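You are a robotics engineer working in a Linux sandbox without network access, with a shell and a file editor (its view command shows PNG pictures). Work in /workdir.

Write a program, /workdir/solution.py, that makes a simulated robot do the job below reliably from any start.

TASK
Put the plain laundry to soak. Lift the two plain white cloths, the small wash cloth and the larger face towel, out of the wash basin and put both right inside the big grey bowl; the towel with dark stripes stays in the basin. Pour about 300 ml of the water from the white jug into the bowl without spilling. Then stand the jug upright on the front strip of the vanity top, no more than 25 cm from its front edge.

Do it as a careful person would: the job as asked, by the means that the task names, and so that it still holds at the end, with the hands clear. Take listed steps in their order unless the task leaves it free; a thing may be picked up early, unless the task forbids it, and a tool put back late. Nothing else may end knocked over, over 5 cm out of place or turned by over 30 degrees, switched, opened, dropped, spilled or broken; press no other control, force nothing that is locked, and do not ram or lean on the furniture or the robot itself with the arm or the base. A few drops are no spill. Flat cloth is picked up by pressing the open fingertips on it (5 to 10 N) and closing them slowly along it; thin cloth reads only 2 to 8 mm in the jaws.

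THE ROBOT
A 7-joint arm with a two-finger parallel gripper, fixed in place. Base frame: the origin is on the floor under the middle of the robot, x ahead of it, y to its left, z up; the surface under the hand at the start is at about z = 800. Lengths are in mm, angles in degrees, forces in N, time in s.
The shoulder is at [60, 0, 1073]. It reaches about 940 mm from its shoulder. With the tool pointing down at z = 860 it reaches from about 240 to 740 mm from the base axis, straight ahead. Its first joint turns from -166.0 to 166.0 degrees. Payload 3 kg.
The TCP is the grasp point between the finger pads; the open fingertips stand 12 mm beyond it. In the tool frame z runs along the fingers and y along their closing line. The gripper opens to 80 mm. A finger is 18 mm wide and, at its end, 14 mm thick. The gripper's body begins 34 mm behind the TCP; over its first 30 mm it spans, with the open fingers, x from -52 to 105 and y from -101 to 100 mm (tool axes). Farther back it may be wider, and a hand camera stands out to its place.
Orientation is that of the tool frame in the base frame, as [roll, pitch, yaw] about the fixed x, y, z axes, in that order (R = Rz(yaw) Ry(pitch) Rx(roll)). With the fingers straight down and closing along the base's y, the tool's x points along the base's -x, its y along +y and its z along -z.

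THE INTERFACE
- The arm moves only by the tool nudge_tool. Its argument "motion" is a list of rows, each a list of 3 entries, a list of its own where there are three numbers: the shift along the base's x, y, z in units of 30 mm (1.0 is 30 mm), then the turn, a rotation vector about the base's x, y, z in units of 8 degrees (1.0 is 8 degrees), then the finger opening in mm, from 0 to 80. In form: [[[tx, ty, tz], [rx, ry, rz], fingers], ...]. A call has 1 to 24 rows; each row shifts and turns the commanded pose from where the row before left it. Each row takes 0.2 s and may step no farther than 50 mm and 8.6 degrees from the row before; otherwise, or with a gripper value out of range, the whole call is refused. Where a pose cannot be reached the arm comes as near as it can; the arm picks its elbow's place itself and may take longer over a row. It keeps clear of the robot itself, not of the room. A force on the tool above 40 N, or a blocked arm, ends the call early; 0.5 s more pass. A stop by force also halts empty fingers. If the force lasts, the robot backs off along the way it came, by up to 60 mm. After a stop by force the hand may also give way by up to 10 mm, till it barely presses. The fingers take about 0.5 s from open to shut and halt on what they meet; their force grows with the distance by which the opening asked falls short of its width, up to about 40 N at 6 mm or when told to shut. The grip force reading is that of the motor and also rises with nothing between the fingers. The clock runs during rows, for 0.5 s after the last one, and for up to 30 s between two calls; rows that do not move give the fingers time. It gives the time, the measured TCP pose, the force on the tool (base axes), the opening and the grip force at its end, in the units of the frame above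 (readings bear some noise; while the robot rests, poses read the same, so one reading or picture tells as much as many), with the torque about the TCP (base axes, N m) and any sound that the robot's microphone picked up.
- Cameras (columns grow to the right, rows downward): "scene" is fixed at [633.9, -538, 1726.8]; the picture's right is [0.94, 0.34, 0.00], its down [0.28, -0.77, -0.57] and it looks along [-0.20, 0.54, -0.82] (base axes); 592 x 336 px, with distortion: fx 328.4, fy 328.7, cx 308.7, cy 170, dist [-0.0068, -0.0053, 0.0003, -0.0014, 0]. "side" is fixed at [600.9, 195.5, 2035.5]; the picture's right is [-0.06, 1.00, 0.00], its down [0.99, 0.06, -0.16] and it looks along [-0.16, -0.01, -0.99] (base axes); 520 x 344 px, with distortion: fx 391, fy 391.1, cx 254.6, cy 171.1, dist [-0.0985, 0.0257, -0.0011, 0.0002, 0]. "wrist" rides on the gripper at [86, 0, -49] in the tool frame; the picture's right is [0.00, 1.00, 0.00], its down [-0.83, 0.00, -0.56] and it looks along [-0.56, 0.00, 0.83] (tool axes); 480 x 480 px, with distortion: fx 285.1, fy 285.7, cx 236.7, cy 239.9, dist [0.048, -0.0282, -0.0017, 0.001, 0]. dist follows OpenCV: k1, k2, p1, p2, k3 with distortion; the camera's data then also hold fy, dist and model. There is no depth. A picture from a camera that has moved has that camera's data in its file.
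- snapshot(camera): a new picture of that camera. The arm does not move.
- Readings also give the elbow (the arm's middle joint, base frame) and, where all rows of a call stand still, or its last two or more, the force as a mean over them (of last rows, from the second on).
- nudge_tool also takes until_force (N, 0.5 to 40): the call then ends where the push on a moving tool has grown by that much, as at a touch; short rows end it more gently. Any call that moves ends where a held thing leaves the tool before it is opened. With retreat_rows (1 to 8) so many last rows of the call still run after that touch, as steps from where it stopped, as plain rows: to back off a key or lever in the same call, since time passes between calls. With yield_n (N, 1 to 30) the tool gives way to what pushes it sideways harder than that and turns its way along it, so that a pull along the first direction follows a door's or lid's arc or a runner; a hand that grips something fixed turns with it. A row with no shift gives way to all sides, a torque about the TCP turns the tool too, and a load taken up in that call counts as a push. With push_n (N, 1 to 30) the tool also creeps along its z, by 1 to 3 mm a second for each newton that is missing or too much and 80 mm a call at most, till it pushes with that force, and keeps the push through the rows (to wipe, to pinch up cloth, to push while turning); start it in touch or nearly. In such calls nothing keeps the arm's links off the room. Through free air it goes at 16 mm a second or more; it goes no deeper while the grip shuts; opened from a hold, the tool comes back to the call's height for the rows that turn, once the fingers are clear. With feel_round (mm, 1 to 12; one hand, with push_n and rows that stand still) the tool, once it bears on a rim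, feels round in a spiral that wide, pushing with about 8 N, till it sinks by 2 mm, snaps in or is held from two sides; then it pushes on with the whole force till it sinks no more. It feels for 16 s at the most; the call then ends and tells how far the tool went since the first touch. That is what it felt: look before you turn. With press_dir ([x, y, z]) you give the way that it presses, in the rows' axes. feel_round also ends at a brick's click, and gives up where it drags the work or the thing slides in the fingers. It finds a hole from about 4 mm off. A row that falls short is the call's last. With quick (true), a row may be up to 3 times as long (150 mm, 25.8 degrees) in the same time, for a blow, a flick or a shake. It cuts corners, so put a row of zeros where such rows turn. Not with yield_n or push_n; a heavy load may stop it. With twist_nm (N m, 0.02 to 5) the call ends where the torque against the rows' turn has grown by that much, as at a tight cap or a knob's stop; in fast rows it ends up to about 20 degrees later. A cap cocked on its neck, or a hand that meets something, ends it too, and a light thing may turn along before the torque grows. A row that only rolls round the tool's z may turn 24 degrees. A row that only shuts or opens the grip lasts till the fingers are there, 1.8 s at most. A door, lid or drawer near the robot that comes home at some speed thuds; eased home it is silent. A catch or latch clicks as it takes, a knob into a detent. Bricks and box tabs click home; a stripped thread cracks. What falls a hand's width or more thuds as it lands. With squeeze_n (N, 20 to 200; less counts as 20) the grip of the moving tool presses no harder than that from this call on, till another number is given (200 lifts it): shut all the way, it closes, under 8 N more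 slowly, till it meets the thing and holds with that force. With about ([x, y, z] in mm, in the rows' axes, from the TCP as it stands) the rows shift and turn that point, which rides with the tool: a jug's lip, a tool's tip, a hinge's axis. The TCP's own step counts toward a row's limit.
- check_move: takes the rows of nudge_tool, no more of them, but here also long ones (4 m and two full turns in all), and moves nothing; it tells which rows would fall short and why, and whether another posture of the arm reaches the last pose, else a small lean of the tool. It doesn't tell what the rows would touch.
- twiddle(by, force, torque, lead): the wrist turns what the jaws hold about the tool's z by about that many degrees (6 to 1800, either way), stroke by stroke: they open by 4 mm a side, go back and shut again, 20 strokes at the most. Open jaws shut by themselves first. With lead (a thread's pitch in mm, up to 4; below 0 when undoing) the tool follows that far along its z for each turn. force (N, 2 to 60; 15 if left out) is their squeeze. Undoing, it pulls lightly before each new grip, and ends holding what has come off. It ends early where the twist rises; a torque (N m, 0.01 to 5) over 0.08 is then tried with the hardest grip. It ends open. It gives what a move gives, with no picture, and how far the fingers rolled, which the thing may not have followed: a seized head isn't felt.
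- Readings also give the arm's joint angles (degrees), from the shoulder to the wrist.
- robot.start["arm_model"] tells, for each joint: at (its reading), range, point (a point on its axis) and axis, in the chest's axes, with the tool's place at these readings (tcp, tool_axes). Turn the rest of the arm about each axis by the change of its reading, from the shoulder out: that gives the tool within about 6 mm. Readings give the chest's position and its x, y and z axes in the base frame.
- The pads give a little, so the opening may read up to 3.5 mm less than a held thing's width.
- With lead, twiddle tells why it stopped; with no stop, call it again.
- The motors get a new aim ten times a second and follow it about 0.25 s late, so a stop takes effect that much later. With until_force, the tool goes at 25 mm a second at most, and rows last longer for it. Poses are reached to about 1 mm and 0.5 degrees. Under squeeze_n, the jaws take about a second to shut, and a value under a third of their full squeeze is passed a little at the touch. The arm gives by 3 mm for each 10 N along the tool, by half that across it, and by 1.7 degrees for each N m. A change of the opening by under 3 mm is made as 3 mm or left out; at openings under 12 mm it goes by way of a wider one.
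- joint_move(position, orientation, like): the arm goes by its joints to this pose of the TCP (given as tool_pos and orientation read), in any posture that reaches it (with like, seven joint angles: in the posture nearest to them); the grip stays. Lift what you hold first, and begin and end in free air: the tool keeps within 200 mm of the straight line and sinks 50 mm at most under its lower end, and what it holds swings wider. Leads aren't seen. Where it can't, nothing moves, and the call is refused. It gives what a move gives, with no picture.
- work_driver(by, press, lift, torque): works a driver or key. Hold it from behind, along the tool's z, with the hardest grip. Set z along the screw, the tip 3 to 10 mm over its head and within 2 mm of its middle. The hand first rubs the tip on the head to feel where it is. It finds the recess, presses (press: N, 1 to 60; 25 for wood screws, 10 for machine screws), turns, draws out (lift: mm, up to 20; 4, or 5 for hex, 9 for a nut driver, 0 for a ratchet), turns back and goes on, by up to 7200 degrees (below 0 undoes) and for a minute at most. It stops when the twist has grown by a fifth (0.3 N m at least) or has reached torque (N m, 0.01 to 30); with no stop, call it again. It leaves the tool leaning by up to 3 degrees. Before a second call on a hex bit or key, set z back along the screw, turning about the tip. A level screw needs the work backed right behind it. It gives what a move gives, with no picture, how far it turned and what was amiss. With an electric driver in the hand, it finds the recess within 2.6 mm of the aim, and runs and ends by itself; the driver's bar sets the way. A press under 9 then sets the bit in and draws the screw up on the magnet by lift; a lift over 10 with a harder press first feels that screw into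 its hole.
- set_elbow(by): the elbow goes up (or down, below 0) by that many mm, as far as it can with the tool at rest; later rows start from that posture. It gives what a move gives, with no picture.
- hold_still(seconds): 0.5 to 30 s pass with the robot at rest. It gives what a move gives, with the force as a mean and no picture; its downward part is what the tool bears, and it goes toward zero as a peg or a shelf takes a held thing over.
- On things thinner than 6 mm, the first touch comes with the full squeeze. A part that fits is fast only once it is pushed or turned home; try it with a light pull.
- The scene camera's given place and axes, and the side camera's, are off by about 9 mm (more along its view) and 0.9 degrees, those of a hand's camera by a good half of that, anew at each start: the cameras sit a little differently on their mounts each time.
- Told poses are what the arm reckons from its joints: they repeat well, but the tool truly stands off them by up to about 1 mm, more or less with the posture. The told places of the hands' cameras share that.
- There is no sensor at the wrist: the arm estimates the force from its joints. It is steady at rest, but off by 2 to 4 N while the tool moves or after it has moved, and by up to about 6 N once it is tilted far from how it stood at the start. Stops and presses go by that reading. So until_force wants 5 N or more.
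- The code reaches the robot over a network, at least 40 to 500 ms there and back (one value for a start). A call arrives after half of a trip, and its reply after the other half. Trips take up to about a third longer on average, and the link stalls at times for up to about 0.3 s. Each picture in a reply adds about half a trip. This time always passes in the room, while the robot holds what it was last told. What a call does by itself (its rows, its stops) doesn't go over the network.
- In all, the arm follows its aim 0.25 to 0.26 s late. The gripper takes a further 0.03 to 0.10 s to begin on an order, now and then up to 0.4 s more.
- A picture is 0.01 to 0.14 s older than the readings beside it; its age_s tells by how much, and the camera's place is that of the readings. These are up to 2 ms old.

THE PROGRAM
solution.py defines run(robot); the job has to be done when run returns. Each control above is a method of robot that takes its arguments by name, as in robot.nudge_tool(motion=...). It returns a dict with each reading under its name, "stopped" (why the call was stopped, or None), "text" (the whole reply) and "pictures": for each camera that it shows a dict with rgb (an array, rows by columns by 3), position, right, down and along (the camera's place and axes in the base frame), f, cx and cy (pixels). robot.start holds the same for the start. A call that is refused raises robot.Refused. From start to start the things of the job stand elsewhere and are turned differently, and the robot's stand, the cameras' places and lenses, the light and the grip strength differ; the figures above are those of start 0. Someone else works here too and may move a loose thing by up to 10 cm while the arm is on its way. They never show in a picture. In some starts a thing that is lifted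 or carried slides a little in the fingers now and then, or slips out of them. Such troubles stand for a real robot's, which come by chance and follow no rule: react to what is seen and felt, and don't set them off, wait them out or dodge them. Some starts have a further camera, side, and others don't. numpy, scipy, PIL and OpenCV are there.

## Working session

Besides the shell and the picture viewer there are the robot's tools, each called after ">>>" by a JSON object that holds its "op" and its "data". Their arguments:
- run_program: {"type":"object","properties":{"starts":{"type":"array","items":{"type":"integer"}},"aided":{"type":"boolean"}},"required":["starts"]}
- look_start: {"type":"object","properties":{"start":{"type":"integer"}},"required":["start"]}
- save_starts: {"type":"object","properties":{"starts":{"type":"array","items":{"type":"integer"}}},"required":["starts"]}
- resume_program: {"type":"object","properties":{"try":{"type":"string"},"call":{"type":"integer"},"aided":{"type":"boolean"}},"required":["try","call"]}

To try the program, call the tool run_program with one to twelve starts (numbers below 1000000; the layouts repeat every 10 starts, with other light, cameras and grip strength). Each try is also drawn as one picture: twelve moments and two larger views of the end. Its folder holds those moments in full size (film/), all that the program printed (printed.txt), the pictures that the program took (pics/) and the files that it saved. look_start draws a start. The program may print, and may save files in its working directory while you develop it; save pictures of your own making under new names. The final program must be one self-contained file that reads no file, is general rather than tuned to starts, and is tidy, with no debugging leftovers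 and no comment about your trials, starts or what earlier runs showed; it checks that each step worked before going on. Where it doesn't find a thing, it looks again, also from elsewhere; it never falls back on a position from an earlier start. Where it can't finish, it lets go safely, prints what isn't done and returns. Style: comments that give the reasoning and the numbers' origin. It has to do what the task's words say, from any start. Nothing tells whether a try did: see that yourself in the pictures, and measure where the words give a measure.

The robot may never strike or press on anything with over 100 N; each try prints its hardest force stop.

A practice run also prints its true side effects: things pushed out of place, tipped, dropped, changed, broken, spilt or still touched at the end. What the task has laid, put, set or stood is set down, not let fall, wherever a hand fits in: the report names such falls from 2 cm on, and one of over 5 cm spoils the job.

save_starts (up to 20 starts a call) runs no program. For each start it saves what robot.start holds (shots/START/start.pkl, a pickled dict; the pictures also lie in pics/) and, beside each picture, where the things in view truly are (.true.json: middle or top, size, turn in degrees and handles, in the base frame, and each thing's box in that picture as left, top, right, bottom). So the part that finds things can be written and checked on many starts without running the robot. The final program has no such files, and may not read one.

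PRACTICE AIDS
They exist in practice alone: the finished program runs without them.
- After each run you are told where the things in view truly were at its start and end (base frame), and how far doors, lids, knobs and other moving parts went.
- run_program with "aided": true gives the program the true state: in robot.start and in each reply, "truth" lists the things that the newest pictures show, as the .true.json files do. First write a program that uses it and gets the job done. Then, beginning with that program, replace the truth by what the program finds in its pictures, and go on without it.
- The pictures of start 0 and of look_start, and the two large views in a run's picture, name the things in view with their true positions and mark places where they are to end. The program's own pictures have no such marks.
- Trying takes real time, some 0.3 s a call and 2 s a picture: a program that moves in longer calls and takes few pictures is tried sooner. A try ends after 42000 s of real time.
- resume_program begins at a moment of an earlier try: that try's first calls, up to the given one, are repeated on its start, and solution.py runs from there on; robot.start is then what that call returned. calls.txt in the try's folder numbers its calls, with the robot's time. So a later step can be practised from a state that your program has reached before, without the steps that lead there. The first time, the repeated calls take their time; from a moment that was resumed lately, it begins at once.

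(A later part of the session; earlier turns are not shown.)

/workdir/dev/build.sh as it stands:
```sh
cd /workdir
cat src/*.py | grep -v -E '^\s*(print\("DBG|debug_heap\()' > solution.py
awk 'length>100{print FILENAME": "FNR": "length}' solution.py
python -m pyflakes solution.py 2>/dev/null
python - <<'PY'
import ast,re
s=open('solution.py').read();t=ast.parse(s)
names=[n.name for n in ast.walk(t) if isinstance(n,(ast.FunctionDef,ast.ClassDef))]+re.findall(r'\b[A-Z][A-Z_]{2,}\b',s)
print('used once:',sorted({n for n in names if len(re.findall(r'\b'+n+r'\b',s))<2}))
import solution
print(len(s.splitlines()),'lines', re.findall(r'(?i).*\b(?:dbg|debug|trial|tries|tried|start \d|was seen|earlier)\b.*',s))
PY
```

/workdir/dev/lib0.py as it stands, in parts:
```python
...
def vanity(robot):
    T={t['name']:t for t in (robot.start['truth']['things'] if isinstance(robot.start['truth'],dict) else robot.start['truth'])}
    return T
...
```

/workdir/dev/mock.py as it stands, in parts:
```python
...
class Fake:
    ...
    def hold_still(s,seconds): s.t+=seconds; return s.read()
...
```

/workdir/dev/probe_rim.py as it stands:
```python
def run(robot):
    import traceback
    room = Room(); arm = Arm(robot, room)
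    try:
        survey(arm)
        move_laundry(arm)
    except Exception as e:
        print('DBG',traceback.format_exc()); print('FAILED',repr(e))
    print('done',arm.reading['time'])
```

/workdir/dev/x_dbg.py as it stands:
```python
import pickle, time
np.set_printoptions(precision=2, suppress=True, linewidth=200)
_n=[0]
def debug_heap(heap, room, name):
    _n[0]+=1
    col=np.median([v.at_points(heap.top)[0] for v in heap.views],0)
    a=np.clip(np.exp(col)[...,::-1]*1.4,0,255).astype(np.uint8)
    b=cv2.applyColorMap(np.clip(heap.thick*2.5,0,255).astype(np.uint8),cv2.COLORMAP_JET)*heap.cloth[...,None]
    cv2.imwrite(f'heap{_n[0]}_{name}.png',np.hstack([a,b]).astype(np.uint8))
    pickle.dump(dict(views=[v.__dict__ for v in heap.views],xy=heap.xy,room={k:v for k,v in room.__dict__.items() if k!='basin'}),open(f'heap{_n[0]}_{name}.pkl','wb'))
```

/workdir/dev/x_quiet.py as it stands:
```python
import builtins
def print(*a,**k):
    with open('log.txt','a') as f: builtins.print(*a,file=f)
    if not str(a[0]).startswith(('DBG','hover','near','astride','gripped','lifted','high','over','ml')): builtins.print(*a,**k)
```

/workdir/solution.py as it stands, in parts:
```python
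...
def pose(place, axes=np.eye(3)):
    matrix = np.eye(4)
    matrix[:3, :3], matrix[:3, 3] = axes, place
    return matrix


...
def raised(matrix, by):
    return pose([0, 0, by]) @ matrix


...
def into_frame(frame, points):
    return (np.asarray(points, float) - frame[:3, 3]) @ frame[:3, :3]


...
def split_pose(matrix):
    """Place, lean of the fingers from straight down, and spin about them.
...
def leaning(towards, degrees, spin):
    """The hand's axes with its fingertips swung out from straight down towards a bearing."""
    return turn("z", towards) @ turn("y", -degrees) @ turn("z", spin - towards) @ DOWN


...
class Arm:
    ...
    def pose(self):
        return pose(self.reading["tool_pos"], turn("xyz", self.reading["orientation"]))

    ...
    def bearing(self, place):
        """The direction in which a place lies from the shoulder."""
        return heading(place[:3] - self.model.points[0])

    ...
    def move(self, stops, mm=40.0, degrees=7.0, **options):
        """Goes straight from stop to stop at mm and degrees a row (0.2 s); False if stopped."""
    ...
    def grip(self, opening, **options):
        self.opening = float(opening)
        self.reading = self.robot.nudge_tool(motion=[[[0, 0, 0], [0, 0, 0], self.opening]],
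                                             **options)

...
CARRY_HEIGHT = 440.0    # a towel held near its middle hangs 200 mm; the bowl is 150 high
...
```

>>> {"op": "resume_program", "data": {"try": "036_start124", "call": 40, "aided": true}}

```text
start 124: the program ran to its end; ended at 226 s after 89 calls; force stops 0; side effects: none; picture: runs/041_start124/film.png
truly, at the start (base frame, mm): small wash cloth middle [781.0, 55.0, 707.0], its own corners [[742.0, -47.0, 750.0], [818.0, 0.0, 714.0], [779.0, 165.0, 686.0], [814.0, 166.0, 685.0]], 26% lying open; soaking bowl middle [433.0, -228.0, 866.0], turned -95.0 degrees; white face towel middle [774.0, 104.0, 713.0], its own corners [[885.0, 146.0, 748.0], [789.0, 172.0, 697.0], [636.0, 94.0, 710.0], [656.0, 154.0, 703.0]], 21% lying open; white jug middle [392.0, 117.0, 864.0], turned -6.0 degrees; front strip of the vanity top top [403.0, 25.0, 791.0], turned -95.0 degrees
truly, at the end (base frame, mm): small wash cloth middle [439.0, -244.0, 814.0], its own corners [[397.0, -251.0, 800.0], [477.0, -256.0, 801.0], [405.0, -197.0, 798.0], [450.0, -217.0, 797.0]], 16% lying open; soaking bowl middle [433.0, -228.0, 866.0], turned -95.0 degrees; white face towel middle [455.0, -230.0, 844.0], its own corners [[518.0, -249.0, 798.0], [433.0, -190.0, 829.0], [386.0, -218.0, 798.0], [432.0, -288.0, 846.0]], 13% lying open; white jug middle [392.0, 117.0, 864.0], turned -6.0 degrees; front strip of the vanity top top [403.0, 25.0, 791.0], turned -95.0 degrees
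truly, parts that move: tap lever turns from 0 (shut) to 25 (open) degrees: -0 at the start, -0 to -0 on the way, -0 at the end; tap swivel turns from -45 (shut) to 45 (open) degrees: 31 at the start, 31 to 31 on the way, 31 at the end; hand wash pump slides from 0 (shut) to 11 (open) mm: -0 at the start, -0 to -0 on the way, -0 at the end
done 225.6
```

```bash
cd /workdir && bash dev/build.sh && grep -v "spot\|unwind" runs/041_start124/log.txt | cut -c1-160; cat src/*.py dev/x_dbg.py > dev/sol.py; timeout 560 python dev/mock.py 0 60 | cut -c1-260
```

```text
used once: ['INTER_CUBIC', 'INTER_NEAREST', 'TM_CCORR']
1515 lines ['            with suppress(self.robot.Refused):      # then it is tried again at the next look', '    # From 10 mm over the rim on, a touch can only mean that the jug is not where it was seen.']
DBG edge 1148.0588 0.5644018
DBG jug [370.68 118.14 791.33] 174.0 [ -2.64  -3.62 -10.06  -0.34  -0.14  -0.18] share 0.6043956043956044 head 0.7334309054297745 [np.float64(53.5), np.float64(
DBG edge 1154.0493 0.6665291
DBG stripes 0.29701042 0.06991282
DBG piece 0.0 432.0 35037.0
DBG piece 0.0 315.0 6120.0
DBG rim -0.1449921518158157
DBG bowl 20349.0
DBG rate 34 78 -85.89873315915993 15.934060120346743 24.768955220641317
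DBG rate 34 78 -85.89873315915993 15.934060120346743 24.768955220641317
DBG pinch [  72.9  -307.59  193.8    61.82 -304.98  168.22] [ 0.45  0.89 -0.11 -0.4   0.09 -0.91]
DBG stop 165.4 stopped in row 1: the force on the tool changed by as much as was asked; the commanded pose now lies on the row's line, as far along as the tool 
DBG pinched 167.3 4.9 [ -0.07  -0.44 -10.87]
DBG lifted 170.8 4.6
DBG rate 18 19 0.09206004750739716 24.08685028338212 30.168488431016826
DBG follow 0.67525685 [3. 6. 0.]
DBG stop 179.6 stopped in row 1: the force on the tool changed by as much as was asked; the commanded pose now lies on the row's line, as far along as the tool 
DBG pads [0.33 0.41]
DBG glance [-4.  0.  0.]
DBG stripes 0.3102063 0.059792526
DBG piece 0.0 387.0 35370.0
DBG piece 0.0 207.0 5436.0
DBG rim 0.6788147865032278
DBG bowl 14661.0
done 225.6
True 0 yaw 14 sh [-265. -390.  263.] jug [202.  95.   0.] 38 t 259 gap 10@204 spare 20 (2, 44) ['nolook[430, 12]@6'] 
True 43 yaw 16 sh [-290. -395.  280.] jug [103. -48.   0.] -18 t 247 gap 10@195 spare 18 (2, 58) ['nolook[460, 28, 0]@34', 'nolook[460, 28, 0]@39', 'nolook[460, 28, 0]@85', 'nolook[460, 28, 0]@91'] 
60 of 60 mean t 227.17166666666466 spare<1: 0
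```

View /workdir/runs/041_start124/film.png

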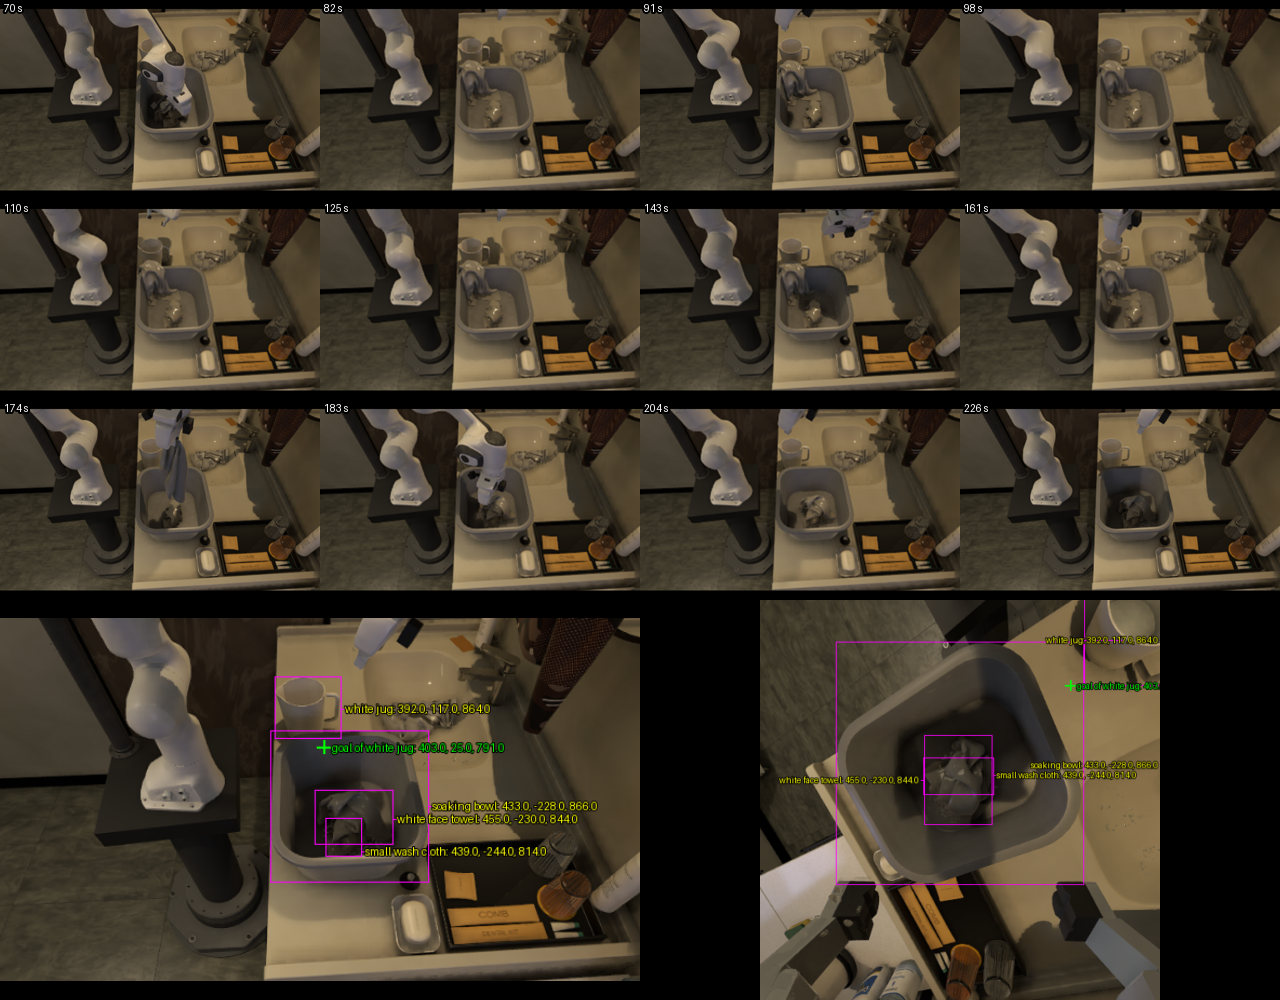

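```bash
cd /workdir && cat > dev/x_rim.py <<'EOF'
import os
_S=int(os.getcwd().split('start')[-1])
# offset from the bowl's middle in the vanity's axes, release height
_at,_h={40:((125,145),440),47:((150,30),260),49:((20,170),260),42:((-105,135),260),46:((110,130),440),41:((0,-160),260)}[_S]
_lay=lay_cloth;_k=[0]
def lay_cloth(arm,height):
    _k[0]+=1
    if _k[0]==1:
        place=arm.room.bowl[:3,3]+arm.room.vanity[:3,:3]@[*_at,CARRY_HEIGHT]
        p=pose(place,leaning(arm.bearing(place),max(np.linalg.norm((place-arm.model.points[0])[:2])-530,0)/5,split_pose(arm.pose)[6]))
        arm.move([p,raised(p,_h-CARRY_HEIGHT-1)],mm=28);arm.grip(60);arm.robot.hold_still(seconds=0.5);arm.move([p]);print('DBG dropped',into_frame(arm.room.vanity,p[:3,3]))
        return False
    return _lay(arm,height)
EOF
cat src/*.py dev/x_dbg.py dev/x_quiet.py dev/x_rim.py dev/probe_rim.py > solution.py
```

```text
(no output)
```

>>> {"op": "run_program", "data": {"starts": [40,47,49,42,46,41], "aided": true}}

```text
start 40: the program ran to its end; ended at 266 s after 151 calls; force stops 0; side effects: something was spilt; picture: runs/042_start40/film.png
truly, at the start (base frame, mm): small wash cloth middle [757.0, 257.0, 725.0], its own corners [[728.0, 151.0, 768.0], [799.0, 206.0, 733.0], [744.0, 366.0, 705.0], [779.0, 371.0, 703.0]], 26% lying open; soaking bowl middle [438.0, -58.0, 885.0], turned -89.0 degrees; white face towel middle [745.0, 305.0, 732.0], its own corners [[851.0, 358.0, 767.0], [753.0, 374.0, 716.0], [608.0, 283.0, 729.0], [623.0, 344.0, 721.0]], 21% lying open; white jug middle [416.0, 364.0, 882.0], turned -131.0 degrees; front strip of the vanity top top [383.0, 191.0, 810.0], turned -89.0 degrees
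truly, at the end (base frame, mm): small wash cloth middle [444.0, -61.0, 879.0], its own corners [[429.0, -8.0, 857.0], [454.0, -140.0, 890.0], [426.0, 10.0, 864.0], [488.0, -55.0, 857.0]], 19% lying open; soaking bowl middle [438.0, -58.0, 885.0], turned -89.0 degrees; white face towel middle [447.0, -59.0, 836.0], its own corners [[453.0, -69.0, 816.0], [432.0, 0.0, 817.0], [368.0, -95.0, 817.0], [424.0, -29.0, 815.0]], 15% lying open; white jug middle [416.0, 364.0, 882.0], turned -131.0 degrees; front strip of the vanity top top [383.0, 191.0, 810.0], turned -89.0 degrees
truly, parts that move: tap lever turns from 0 (shut) to 25 (open) degrees: -0 at the start, -0 to -0 on the way, -0 at the end; tap swivel turns from -45 (shut) to 45 (open) degrees: 31 at the start, 31 to 31 on the way, 31 at the end; hand wash pump slides from 0 (shut) to 11 (open) mm: -0 at the start, -0 to -0 on the way, -0 at the end
done 265.5

start 47: the program ran to its end; ended at 204 s after 128 calls; force stops 0; side effects: spilled 4 ml or g; something was spilt; picture: runs/042_start47/film.png
truly, at the start (base frame, mm): small wash cloth middle [393.0, 704.0, 706.0], its own corners [[456.0, 614.0, 749.0], [460.0, 704.0, 713.0], [301.0, 763.0, 685.0], [320.0, 793.0, 684.0]], 26% lying open; soaking bowl middle [434.0, 257.0, 865.0], turned -39.0 degrees; white face towel middle [349.0, 726.0, 713.0], its own corners [[376.0, 841.0, 747.0], [301.0, 776.0, 696.0], [279.0, 606.0, 710.0], [241.0, 656.0, 702.0]], 21% lying open; white jug middle [160.0, 538.0, 863.0], turned 153.0 degrees; front strip of the vanity top top [207.0, 374.0, 790.0], turned -39.0 degrees; patterned pull-over jacket middle [474.0, 746.0, 1382.0], its own corners (two of the hem, then the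 upper outer ends) [[290.0, 884.0, 1055.0], [651.0, 585.0, 1055.0], [664.0, 574.0, 1631.0], [297.0, 921.0, 1626.0]], the middle of its top edge [478.0, 750.0, 1757.0], 12% lying open
truly, at the end (base frame, mm): small wash cloth middle [462.0, 279.0, 826.0], its own corners [[443.0, 258.0, 797.0], [495.0, 302.0, 826.0], [419.0, 285.0, 816.0], [453.0, 269.0, 796.0]], 12% lying open; soaking bowl middle [434.0, 257.0, 865.0], turned -39.0 degrees; white face towel middle [442.0, 295.0, 826.0], its own corners [[487.0, 280.0, 799.0], [464.0, 326.0, 796.0], [378.0, 230.0, 799.0], [446.0, 215.0, 803.0]], 16% lying open; white jug middle [-22.0, 545.0, 863.0], turned 152.0 degrees; front strip of the vanity top top [207.0, 374.0, 790.0], turned -39.0 degrees
truly, parts that move: tap lever turns from 0 (shut) to 25 (open) degrees: -0 at the start, -0 to -0 on the way, -0 at the end; tap swivel turns from -45 (shut) to 45 (open) degrees: 31 at the start, 31 to 31 on the way, 31 at the end
done 203.2

start 49: the program ran to its end; ended at 177 s after 110 calls; force stops 0; side effects: none; picture: runs/042_start49/film.png
truly, at the start (base frame, mm): small wash cloth middle [564.0, -539.0, 715.0], its own corners [[464.0, -583.0, 758.0], [551.0, -604.0, 723.0], [641.0, -461.0, 695.0], [667.0, -485.0, 693.0]], 26% lying open; soaking bowl middle [118.0, -489.0, 875.0], turned -140.0 degrees; white face towel middle [595.0, -500.0, 722.0], its own corners [[702.0, -550.0, 757.0], [653.0, -463.0, 706.0], [491.0, -408.0, 719.0], [548.0, -381.0, 711.0]], 21% lying open; white jug middle [361.0, -190.0, 872.0], turned 31.0 degrees; front strip of the vanity top top [278.0, -290.0, 800.0], turned -140.0 degrees
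truly, at the end (base frame, mm): small wash cloth middle [130.0, -487.0, 828.0], its own corners [[114.0, -497.0, 805.0], [86.0, -523.0, 822.0], [132.0, -405.0, 827.0], [155.0, -427.0, 807.0]], 16% lying open; soaking bowl middle [120.0, -477.0, 875.0], turned -144.0 degrees; white face towel middle [139.0, -476.0, 840.0], its own corners [[154.0, -481.0, 811.0], [161.0, -417.0, 808.0], [62.0, -451.0, 806.0], [112.0, -475.0, 827.0]], 17% lying open; white jug middle [361.0, -190.0, 872.0], turned 31.0 degrees; front strip of the vanity top top [278.0, -290.0, 800.0], turned -140.0 degrees
truly, parts that move: tap lever turns from 0 (shut) to 25 (open) degrees: -0 at the start, -0 to -0 on the way, -0 at the end; tap swivel turns from -45 (shut) to 45 (open) degrees: 31 at the start, 31 to 31 on the way, 31 at the end
done 176.6

start 42: the program ran to its end; ended at 165 s after 88 calls; force stops 0; side effects: none; picture: runs/042_start42/film.png
truly, at the start (base frame, mm): small wash cloth middle [852.0, 84.0, 709.0], its own corners [[814.0, -19.0, 752.0], [890.0, 29.0, 717.0], [849.0, 194.0, 689.0], [884.0, 196.0, 687.0]], 26% lying open; soaking bowl middle [507.0, -202.0, 869.0], turned -94.0 degrees; white face towel middle [845.0, 133.0, 716.0], its own corners [[955.0, 176.0, 751.0], [859.0, 201.0, 700.0], [707.0, 122.0, 713.0], [726.0, 182.0, 705.0]], 21% lying open; white jug middle [527.0, 242.0, 866.0], turned 90.0 degrees; front strip of the vanity top top [475.0, 50.0, 794.0], turned -94.0 degrees
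truly, at the end (base frame, mm): small wash cloth middle [509.0, -201.0, 821.0], its own corners [[512.0, -206.0, 800.0], [524.0, -200.0, 862.0], [485.0, -185.0, 816.0], [526.0, -182.0, 800.0]], 16% lying open; soaking bowl middle [507.0, -202.0, 869.0], turned -94.0 degrees; white face towel middle [450.0, -111.0, 828.0], its own corners [[440.0, -82.0, 800.0], [488.0, -148.0, 800.0], [479.0, -86.0, 847.0], [393.0, -150.0, 801.0]], 13% lying open; white jug middle [527.0, 242.0, 866.0], turned 90.0 degrees; front strip of the vanity top top [475.0, 50.0, 794.0], turned -94.0 degrees
truly, parts that move: dryer switch slides from 0 (shut) to 12 (open) mm: -0 at the start, -0 to -0 on the way, -0 at the end; tap lever turns from 0 (shut) to 25 (open) degrees: -0 at the start, -0 to -0 on the way, -0 at the end; tap swivel turns from -45 (shut) to 45 (open) degrees: 31 at the start, 31 to 31 on the way, 31 at the end; hand wash pump slides from 0 (shut) to 11 (open) mm: -0 at the start, -0 to -0 on the way, -0 at the end
done 164.7

start 46: the program ran to its end; ended at 155 s after 106 calls; force stops 0; side effects: none; picture: runs/042_start46/film.png
truly, at the start (base frame, mm): small wash cloth middle [540.0, 603.0, 716.0], its own corners [[585.0, 504.0, 759.0], [605.0, 591.0, 724.0], [460.0, 679.0, 696.0], [484.0, 705.0, 694.0]], 26% lying open; soaking bowl middle [497.0, 157.0, 876.0], turned -49.0 degrees; white face towel middle [500.0, 633.0, 723.0], its own corners [[547.0, 741.0, 758.0], [462.0, 691.0, 707.0], [410.0, 528.0, 720.0], [381.0, 584.0, 712.0]], 21% lying open; white jug middle [189.0, 539.0, 873.0], turned 83.0 degrees; rubber basin plug middle [701.0, 128.0, 816.0], turned -49.0 degrees; bar of soap middle [761.0, 48.0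, 825.0], turned -49.0 degrees
truly, at the end (base frame, mm): small wash cloth middle [506.0, 281.0, 844.0], its own corners [[492.0, 320.0, 854.0], [536.0, 205.0, 807.0], [435.0, 280.0, 847.0], [532.0, 321.0, 937.0]], 13% lying open; soaking bowl middle [498.0, 158.0, 876.0], turned -49.0 degrees; white face towel middle [489.0, 152.0, 835.0], its own corners [[527.0, 172.0, 825.0], [492.0, 203.0, 806.0], [494.0, 153.0, 807.0], [528.0, 157.0, 807.0]], 13% lying open; white jug middle [189.0, 539.0, 873.0], turned 83.0 degrees; front strip of the vanity top top [296.0, 313.0, 801.0], turned -49.0 degrees
truly, parts that move: tap lever turns from 0 (shut) to 25 (open) degrees: -0 at the start, -0 to -0 on the way, -0 at the end; tap swivel turns from -45 (shut) to 45 (open) degrees: 31 at the start, 31 to 31 on the way, 31 at the end
done 154.9

start 41: the program ran to its end; ended at 265 s after 185 calls; force stops 0; side effects: spilled 6 ml or g; something was spilt; picture: runs/042_start41/film.png
truly, at the start (base frame, mm): small wash cloth middle [675.0, -417.0, 710.0], its own corners [[582.0, -475.0, 753.0], [671.0, -483.0, 718.0], [739.0, -328.0, 690.0], [769.0, -348.0, 688.0]], 26% lying open; soaking bowl middle [227.0, -433.0, 870.0], turned -132.0 degrees; white face towel middle [700.0, -374.0, 717.0], its own corners [[813.0, -407.0, 752.0], [752.0, -329.0, 701.0], [583.0, -298.0, 714.0], [635.0, -262.0, 706.0]], 21% lying open; white jug middle [380.0, -173.0, 867.0], turned -106.0 degrees; front strip of the vanity top top [355.0, -213.0, 795.0], turned -132.0 degrees
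truly, at the end (base frame, mm): small wash cloth middle [198.0, -454.0, 851.0], its own corners [[207.0, -436.0, 849.0], [204.0, -542.0, 818.0], [213.0, -423.0, 861.0], [234.0, -478.0, 855.0]], 20% lying open; soaking bowl middle [223.0, -431.0, 870.0], turned -130.0 degrees; white face towel middle [228.0, -427.0, 821.0], its own corners [[256.0, -442.0, 801.0], [251.0, -438.0, 802.0], [202.0, -349.0, 802.0], [241.0, -440.0, 801.0]], 15% lying open; white jug middle [380.0, -173.0, 867.0], turned -106.0 degrees; front strip of the vanity top top [355.0, -213.0, 795.0], turned -132.0 degrees; patterned pull-over jacket middle [713.0, -499.0, 1387.0], its own corners (two of the hem, then the upper outer ends) [[861.0, -323.0, 1060.0], [543.0, -668.0, 1059.0], [531.0, -680.0, 1636.0], [897.0, -332.0, 1630.0]], the middle of its top edge [717.0, -504.0, 1761.0], 12% lying open
truly, parts that move: dryer switch slides from 0 (shut) to 12 (open) mm: -0 at the start, -0 to -0 on the way, -0 at the end; tap lever turns from 0 (shut) to 25 (open) degrees: -0 at the start, -0 to -0 on the way, -0 at the end; tap swivel turns from -45 (shut) to 45 (open) degrees: 31 at the start, 31 to 31 on the way, 31 at the end; hand wash pump slides from 0 (shut) to 11 (open) mm: -0 at the start, -0 to -0 on the way, -0 at the end
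done 265.1
```

```bash
cd /workdir && bash dev/build.sh >/dev/null; for s in 40 47 49 42 46 41; do echo == $s; grep -E "dropped|rim|pinch|lifted|pads|bowl|done" runs/042_start$s/log.txt | cut -c5-130; done; python - <<'EOF'
from PIL import Image
im=Image.new('RGB',(1560,900))
for i,s in enumerate([40,47,49,42,46,41]):
    f=Image.open(f'runs/042_start{s}/film.png')
    im.paste(f.crop((0,600,640,1000)).resize((480,300)),(780*(i%2),300*(i//2)))
    im.paste(f.crop((760,600,1160,1000)).resize((300,300)),(780*(i%2)+480,300*(i//2)))
im.save('view/m.png')
EOF
```

```text
== 40
pinch [ 486.   -114.    -53.49  491.52 -115.86  -80.88] [-0.35  0.93 -0.13  0.2  -0.07 -0.98]
pinched 60.9 23.0 [-0.32  0.33 -7.81]
lifted 65.8 22.0
dropped [ 301.5  -302.09  440.  ]
rim -0.06592119028866235
bowl 7560.0
pinch [ 301.91 -342.75  176.27  301.91 -342.75  159.  ] [-0.08  1.    0.    0.    0.   -1.  ]
pinched 125.9 7.3 [ -0.07   1.54 -27.56]
lifted 129.2 7.0
pads [0.32 0.37]
rim 0.10005833837908294
bowl 21618.0
pinch [ 296.91 -330.29  171.78  296.91 -330.29  159.  ] [-0.36  0.93  0.    0.    0.   -1.  ]
pinched 200.7 12.7 [ 0.42 -0.16 -8.96]
lifted 204.0 12.3
pads [0.36 0.45]
rim 0.7090672716126005
bowl 13446.0
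 265.5
== 47
pinch [ 498.   -111.    -53.53  503.28 -113.46  -80.92] [-0.25  0.96 -0.13  0.19 -0.09 -0.98]
pinched 83.5 19.8 [-0.25  1.02 -8.97]
lifted 88.0 19.5
dropped [ 328.5  -414.16  440.  ]
rim -0.21880872776580787
bowl 10278.0
pinch [ 304.49 -430.93  207.38  304.49 -430.93  179.38] [-0.05  1.    0.    0.    0.   -1.  ]
pinched 146.6 17.3 [ 0.96 -0.7  -0.98]
lifted 149.8 16.3
pads [0.35 0.37]
rim 0.673186326320344
bowl 15543.0
 203.2
== 49
pinch [ 486.   -108.    -51.37  491.8  -107.47  -78.76] [-0.34  0.94 -0.05  0.21  0.02 -0.98]
pinched 56.7 18.1 [-0.1   0.74 -8.23]
lifted 62.0 17.6
dropped [ 200.   -272.88  440.  ]
rim 0.1704578367851396
bowl 10224.0
pinch [ 194.4  -304.2   195.03  199.76 -301.92  167.64] [-0.98  0.04 -0.19  0.19  0.08 -0.98]
pinched 120.7 14.5 [  0.63   0.28 -17.  ]
lifted 123.6 14.1
pads [0.41 0.38]
rim 0.6172814775286507
bowl 24687.0
 176.6
== 42
pinch [ 486.   -111.    -54.44  491.69 -109.79  -81.83] [-0.45  0.89 -0.05  0.2   0.04 -0.98]
pinched 58.2 17.5 [  0.3    0.1  -11.65]
lifted 62.9 16.8
dropped [  73.5  -310.01  440.  ]
pinch [ 474.   -138.    -67.53  474.89 -142.92  -91.04] [-0.77 -0.63  0.1   0.04 -0.2  -0.98]
pinched 104.4 13.2 [ -0.4   -0.47 -12.22]
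lifted 109.2 12.2
pads [0.42 0.36]
rim 0.6493994879217483
bowl 28602.0
 164.7
== 46
pinch [ 483.   -111.    -52.62  488.17 -113.68  -80.01] [-0.2   0.97 -0.13  0.18 -0.1  -0.98]
pinched 51.0 21.4 [-0.42  0.35 -6.17]
lifted 55.6 20.8
dropped [ 290.   -312.23  440.  ]
rim -0.37058491334222493
bowl 11421.0
pinch [ 305.91 -340.53  164.45  305.91 -340.53  159.  ] [-0.62  0.78  0.    0.    0.   -1.  ]
pinched 104.7 9.6 [-0.26  0.27 -9.34]
lifted 107.8 9.4
pads [0.41 0.43]
rim 0.6334672384155405
bowl 22122.0
 154.9
== 41
pinch [ 486.   -114.    -54.06  491.01 -116.97  -81.45] [-0.4   0.9  -0.17  0.18 -0.11 -0.98]
pinched 55.7 18.9 [ -0.36   0.81 -10.68]
lifted 60.3 18.1
dropped [ 180.   -604.21  440.  ]
rim 0.06629334337984359
bowl 6093.0
pinch [ 206.19 -574.01  184.83  210.78 -577.6   157.45] [ 0.15  0.98 -0.1   0.16 -0.13 -0.98]
pinched 112.6 9.3 [ -2.84  -3.31 -28.83]
lifted 115.8 9.0
pads [0.36 0.42]
rim 0.13725945331392528
bowl 20178.0
pinch [ 163.36 -595.93  193.88  163.36 -595.93  165.88] [ 1.    0.04  0.    0.    0.   -1.  ]
pinched 169.0 0.0 [  0.78   1.21 -14.92]
lifted 170.4 0.0
rim 0.12165717303450566
bowl 24462.0
pinch [ 202.96 -592.68  191.25  202.96 -592.68  163.25] [ 1.    0.09  0.    0.    0.   -1.  ]
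pinched 218.6 10.9 [  0.75  -0.07 -14.64]
lifted 221.7 10.6
pads [0.23 0.29]
rim 0.7111063293689821
bowl 17469.0
 265.1
```

View /workdir/view/m.png

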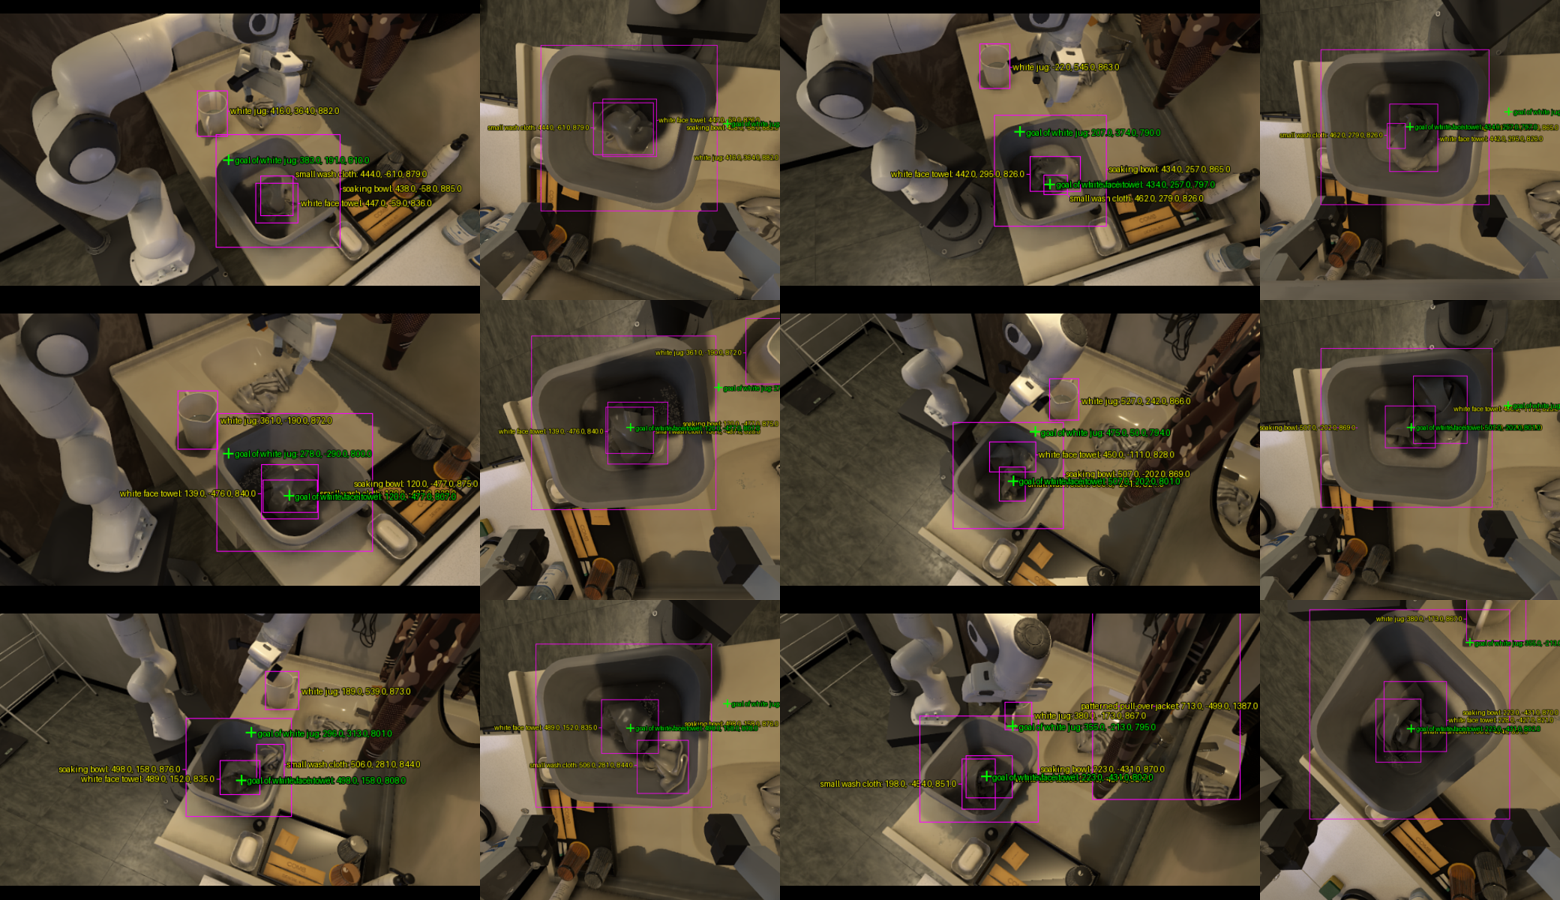

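```bash
cd /workdir && bash dev/build.sh && cp solution.py dev/final_d.py && md5sum solution.py && grep -c "DBG\|debug_\|pickle\|open(" solution.py; diff dev/final_c.py solution.py | grep '^>' | cut -c3-
```

```text
used once: ['INTER_CUBIC', 'INTER_NEAREST', 'TM_CCORR']
1515 lines ['            with suppress(self.robot.Refused):      # then it is tried again at the next look', '    # From 10 mm over the rim on, a touch can only mean that the jug is not where it was seen.']
ed1b6a758631aac5eb010454f14b5837  solution.py
0
    def best_spots(self, region, height, middle):
        """Up to six places to pinch within a region, 20 mm apart, the best first: high, where the
        uppermost cloth lies, and near the middle, so that the cloth hangs short."""
        worth = np.where(region, height - 0.25 * self.away_from(middle), -np.inf)
        spots = []
        while len(spots) < 6 and np.isfinite(worth.max()):
            spots.append(self.top[np.unravel_index(worth.argmax(), worth.shape)])
            worth[self.away_from(spots[-1]) < 20] = -np.inf
        return spots

    def spots_within(self, region):
        """Places to pinch the largest piece of cloth within a region, if there is any."""
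            return []
        return self.best_spots(piece, blur(self.thick, 4.0), middle)
    def spots_over_rim(self, bowl):
        """Places to pinch cloth that hangs over the bowl's rim, if there is any. A bare rim
            return []
        middle = band[len(band) // 2, ndimage.gaussian_filter1d(along, 20, mode="wrap").argmin()]
        # On the rim or just inside it, so that what the pinch wrings out runs into the bowl.
        arch = self.top[..., 2] - middle[2]
        near = (self.away_from(middle) < 50) & (outside_bowl(bowl, self.top) < -BOWL_RIM / 2)
        return self.best_spots(near & (arch > -20), arch, middle)
    leans = [(0, 0), (0, 36), *product((0, 40, -40, 180), (12, 24)),
             *product((90, -90, 135, -135), [12])]
def pads_bare(arm):
    """Whether the hand camera sees both pads of the open hand. They are black, about 0.4 times as
    bright as the rest of the picture; cloth over them is at least as bright as that."""
    view = arm.picture()
    faces = list(product([(-5, 40), (0, 40), (5, 40), (9, 43), (9, 47)], (-6, -2, 2, 6)))
    pads = [[[x, side * y, z] for (x, y), z in faces] for side in (-1, 1)]
    light = np.median(view.at_points(into_base(arm.pose, pads))[0].mean(-1), axis=1)
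    return np.exp(light.max() - np.median(view.log.mean(-1))) < 0.67


def leave_cloth(arm, over):
    """Opens the hand and draws it out of the bowl. A fold may stay hooked on a pad's shoulder; a
    twist at the rim's height sheds it. Only high up does the hand turn aside, so that a fold
    hooked unseen slides off by its own weight while it still hangs inside."""
    arm.grip(CLOTH_OPENING)
    arm.opening = 80.0
    clear = raised(over, BOWL_HEIGHT + 20 - CARRY_HEIGHT)
    arm.move([clear], mm=28)
    for twist in (60, -60, 120, -120):
        if pads_bare(arm):
            break
        arm.travel(clear @ pose([0, 0, 0], turn("z", twist)))
    arm.move([over], mm=28)


    leave_cloth(arm, over)
def carry_cloth(arm, heap, spots, height):
    """Takes the cloth into the bowl, by the first of the spots that is within reach. False if it
    was missed or slipped on the way."""
    plan = next(filter(None, (plan_pinch(arm, heap, spot) for spot in spots)), None)
    def plain_spots(heap):
        return heap.spots_within(beyond & (outside_bowl(room.bowl, heap.top) > 15))
        spots = plain_spots(heap)
        if not spots:
            spots = plain_spots(heap)
        if not spots:
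            spots = heap.spots_over_rim(room.bowl)
            if not spots and soaking.any():
        if spots and carry_cloth(arm, heap, spots, pile):
```

```bash
cd /workdir && md5sum solution.py dev/final_d.py && wc -l solution.py && grep -n "DBG\|debug" solution.py | head; ls
```

```text
ed1b6a758631aac5eb010454f14b5837  solution.py
ed1b6a758631aac5eb010454f14b5837  dev/final_d.py
1515 solution.py
dev
pics
runs
shots
solution.py
src
start0
view
```

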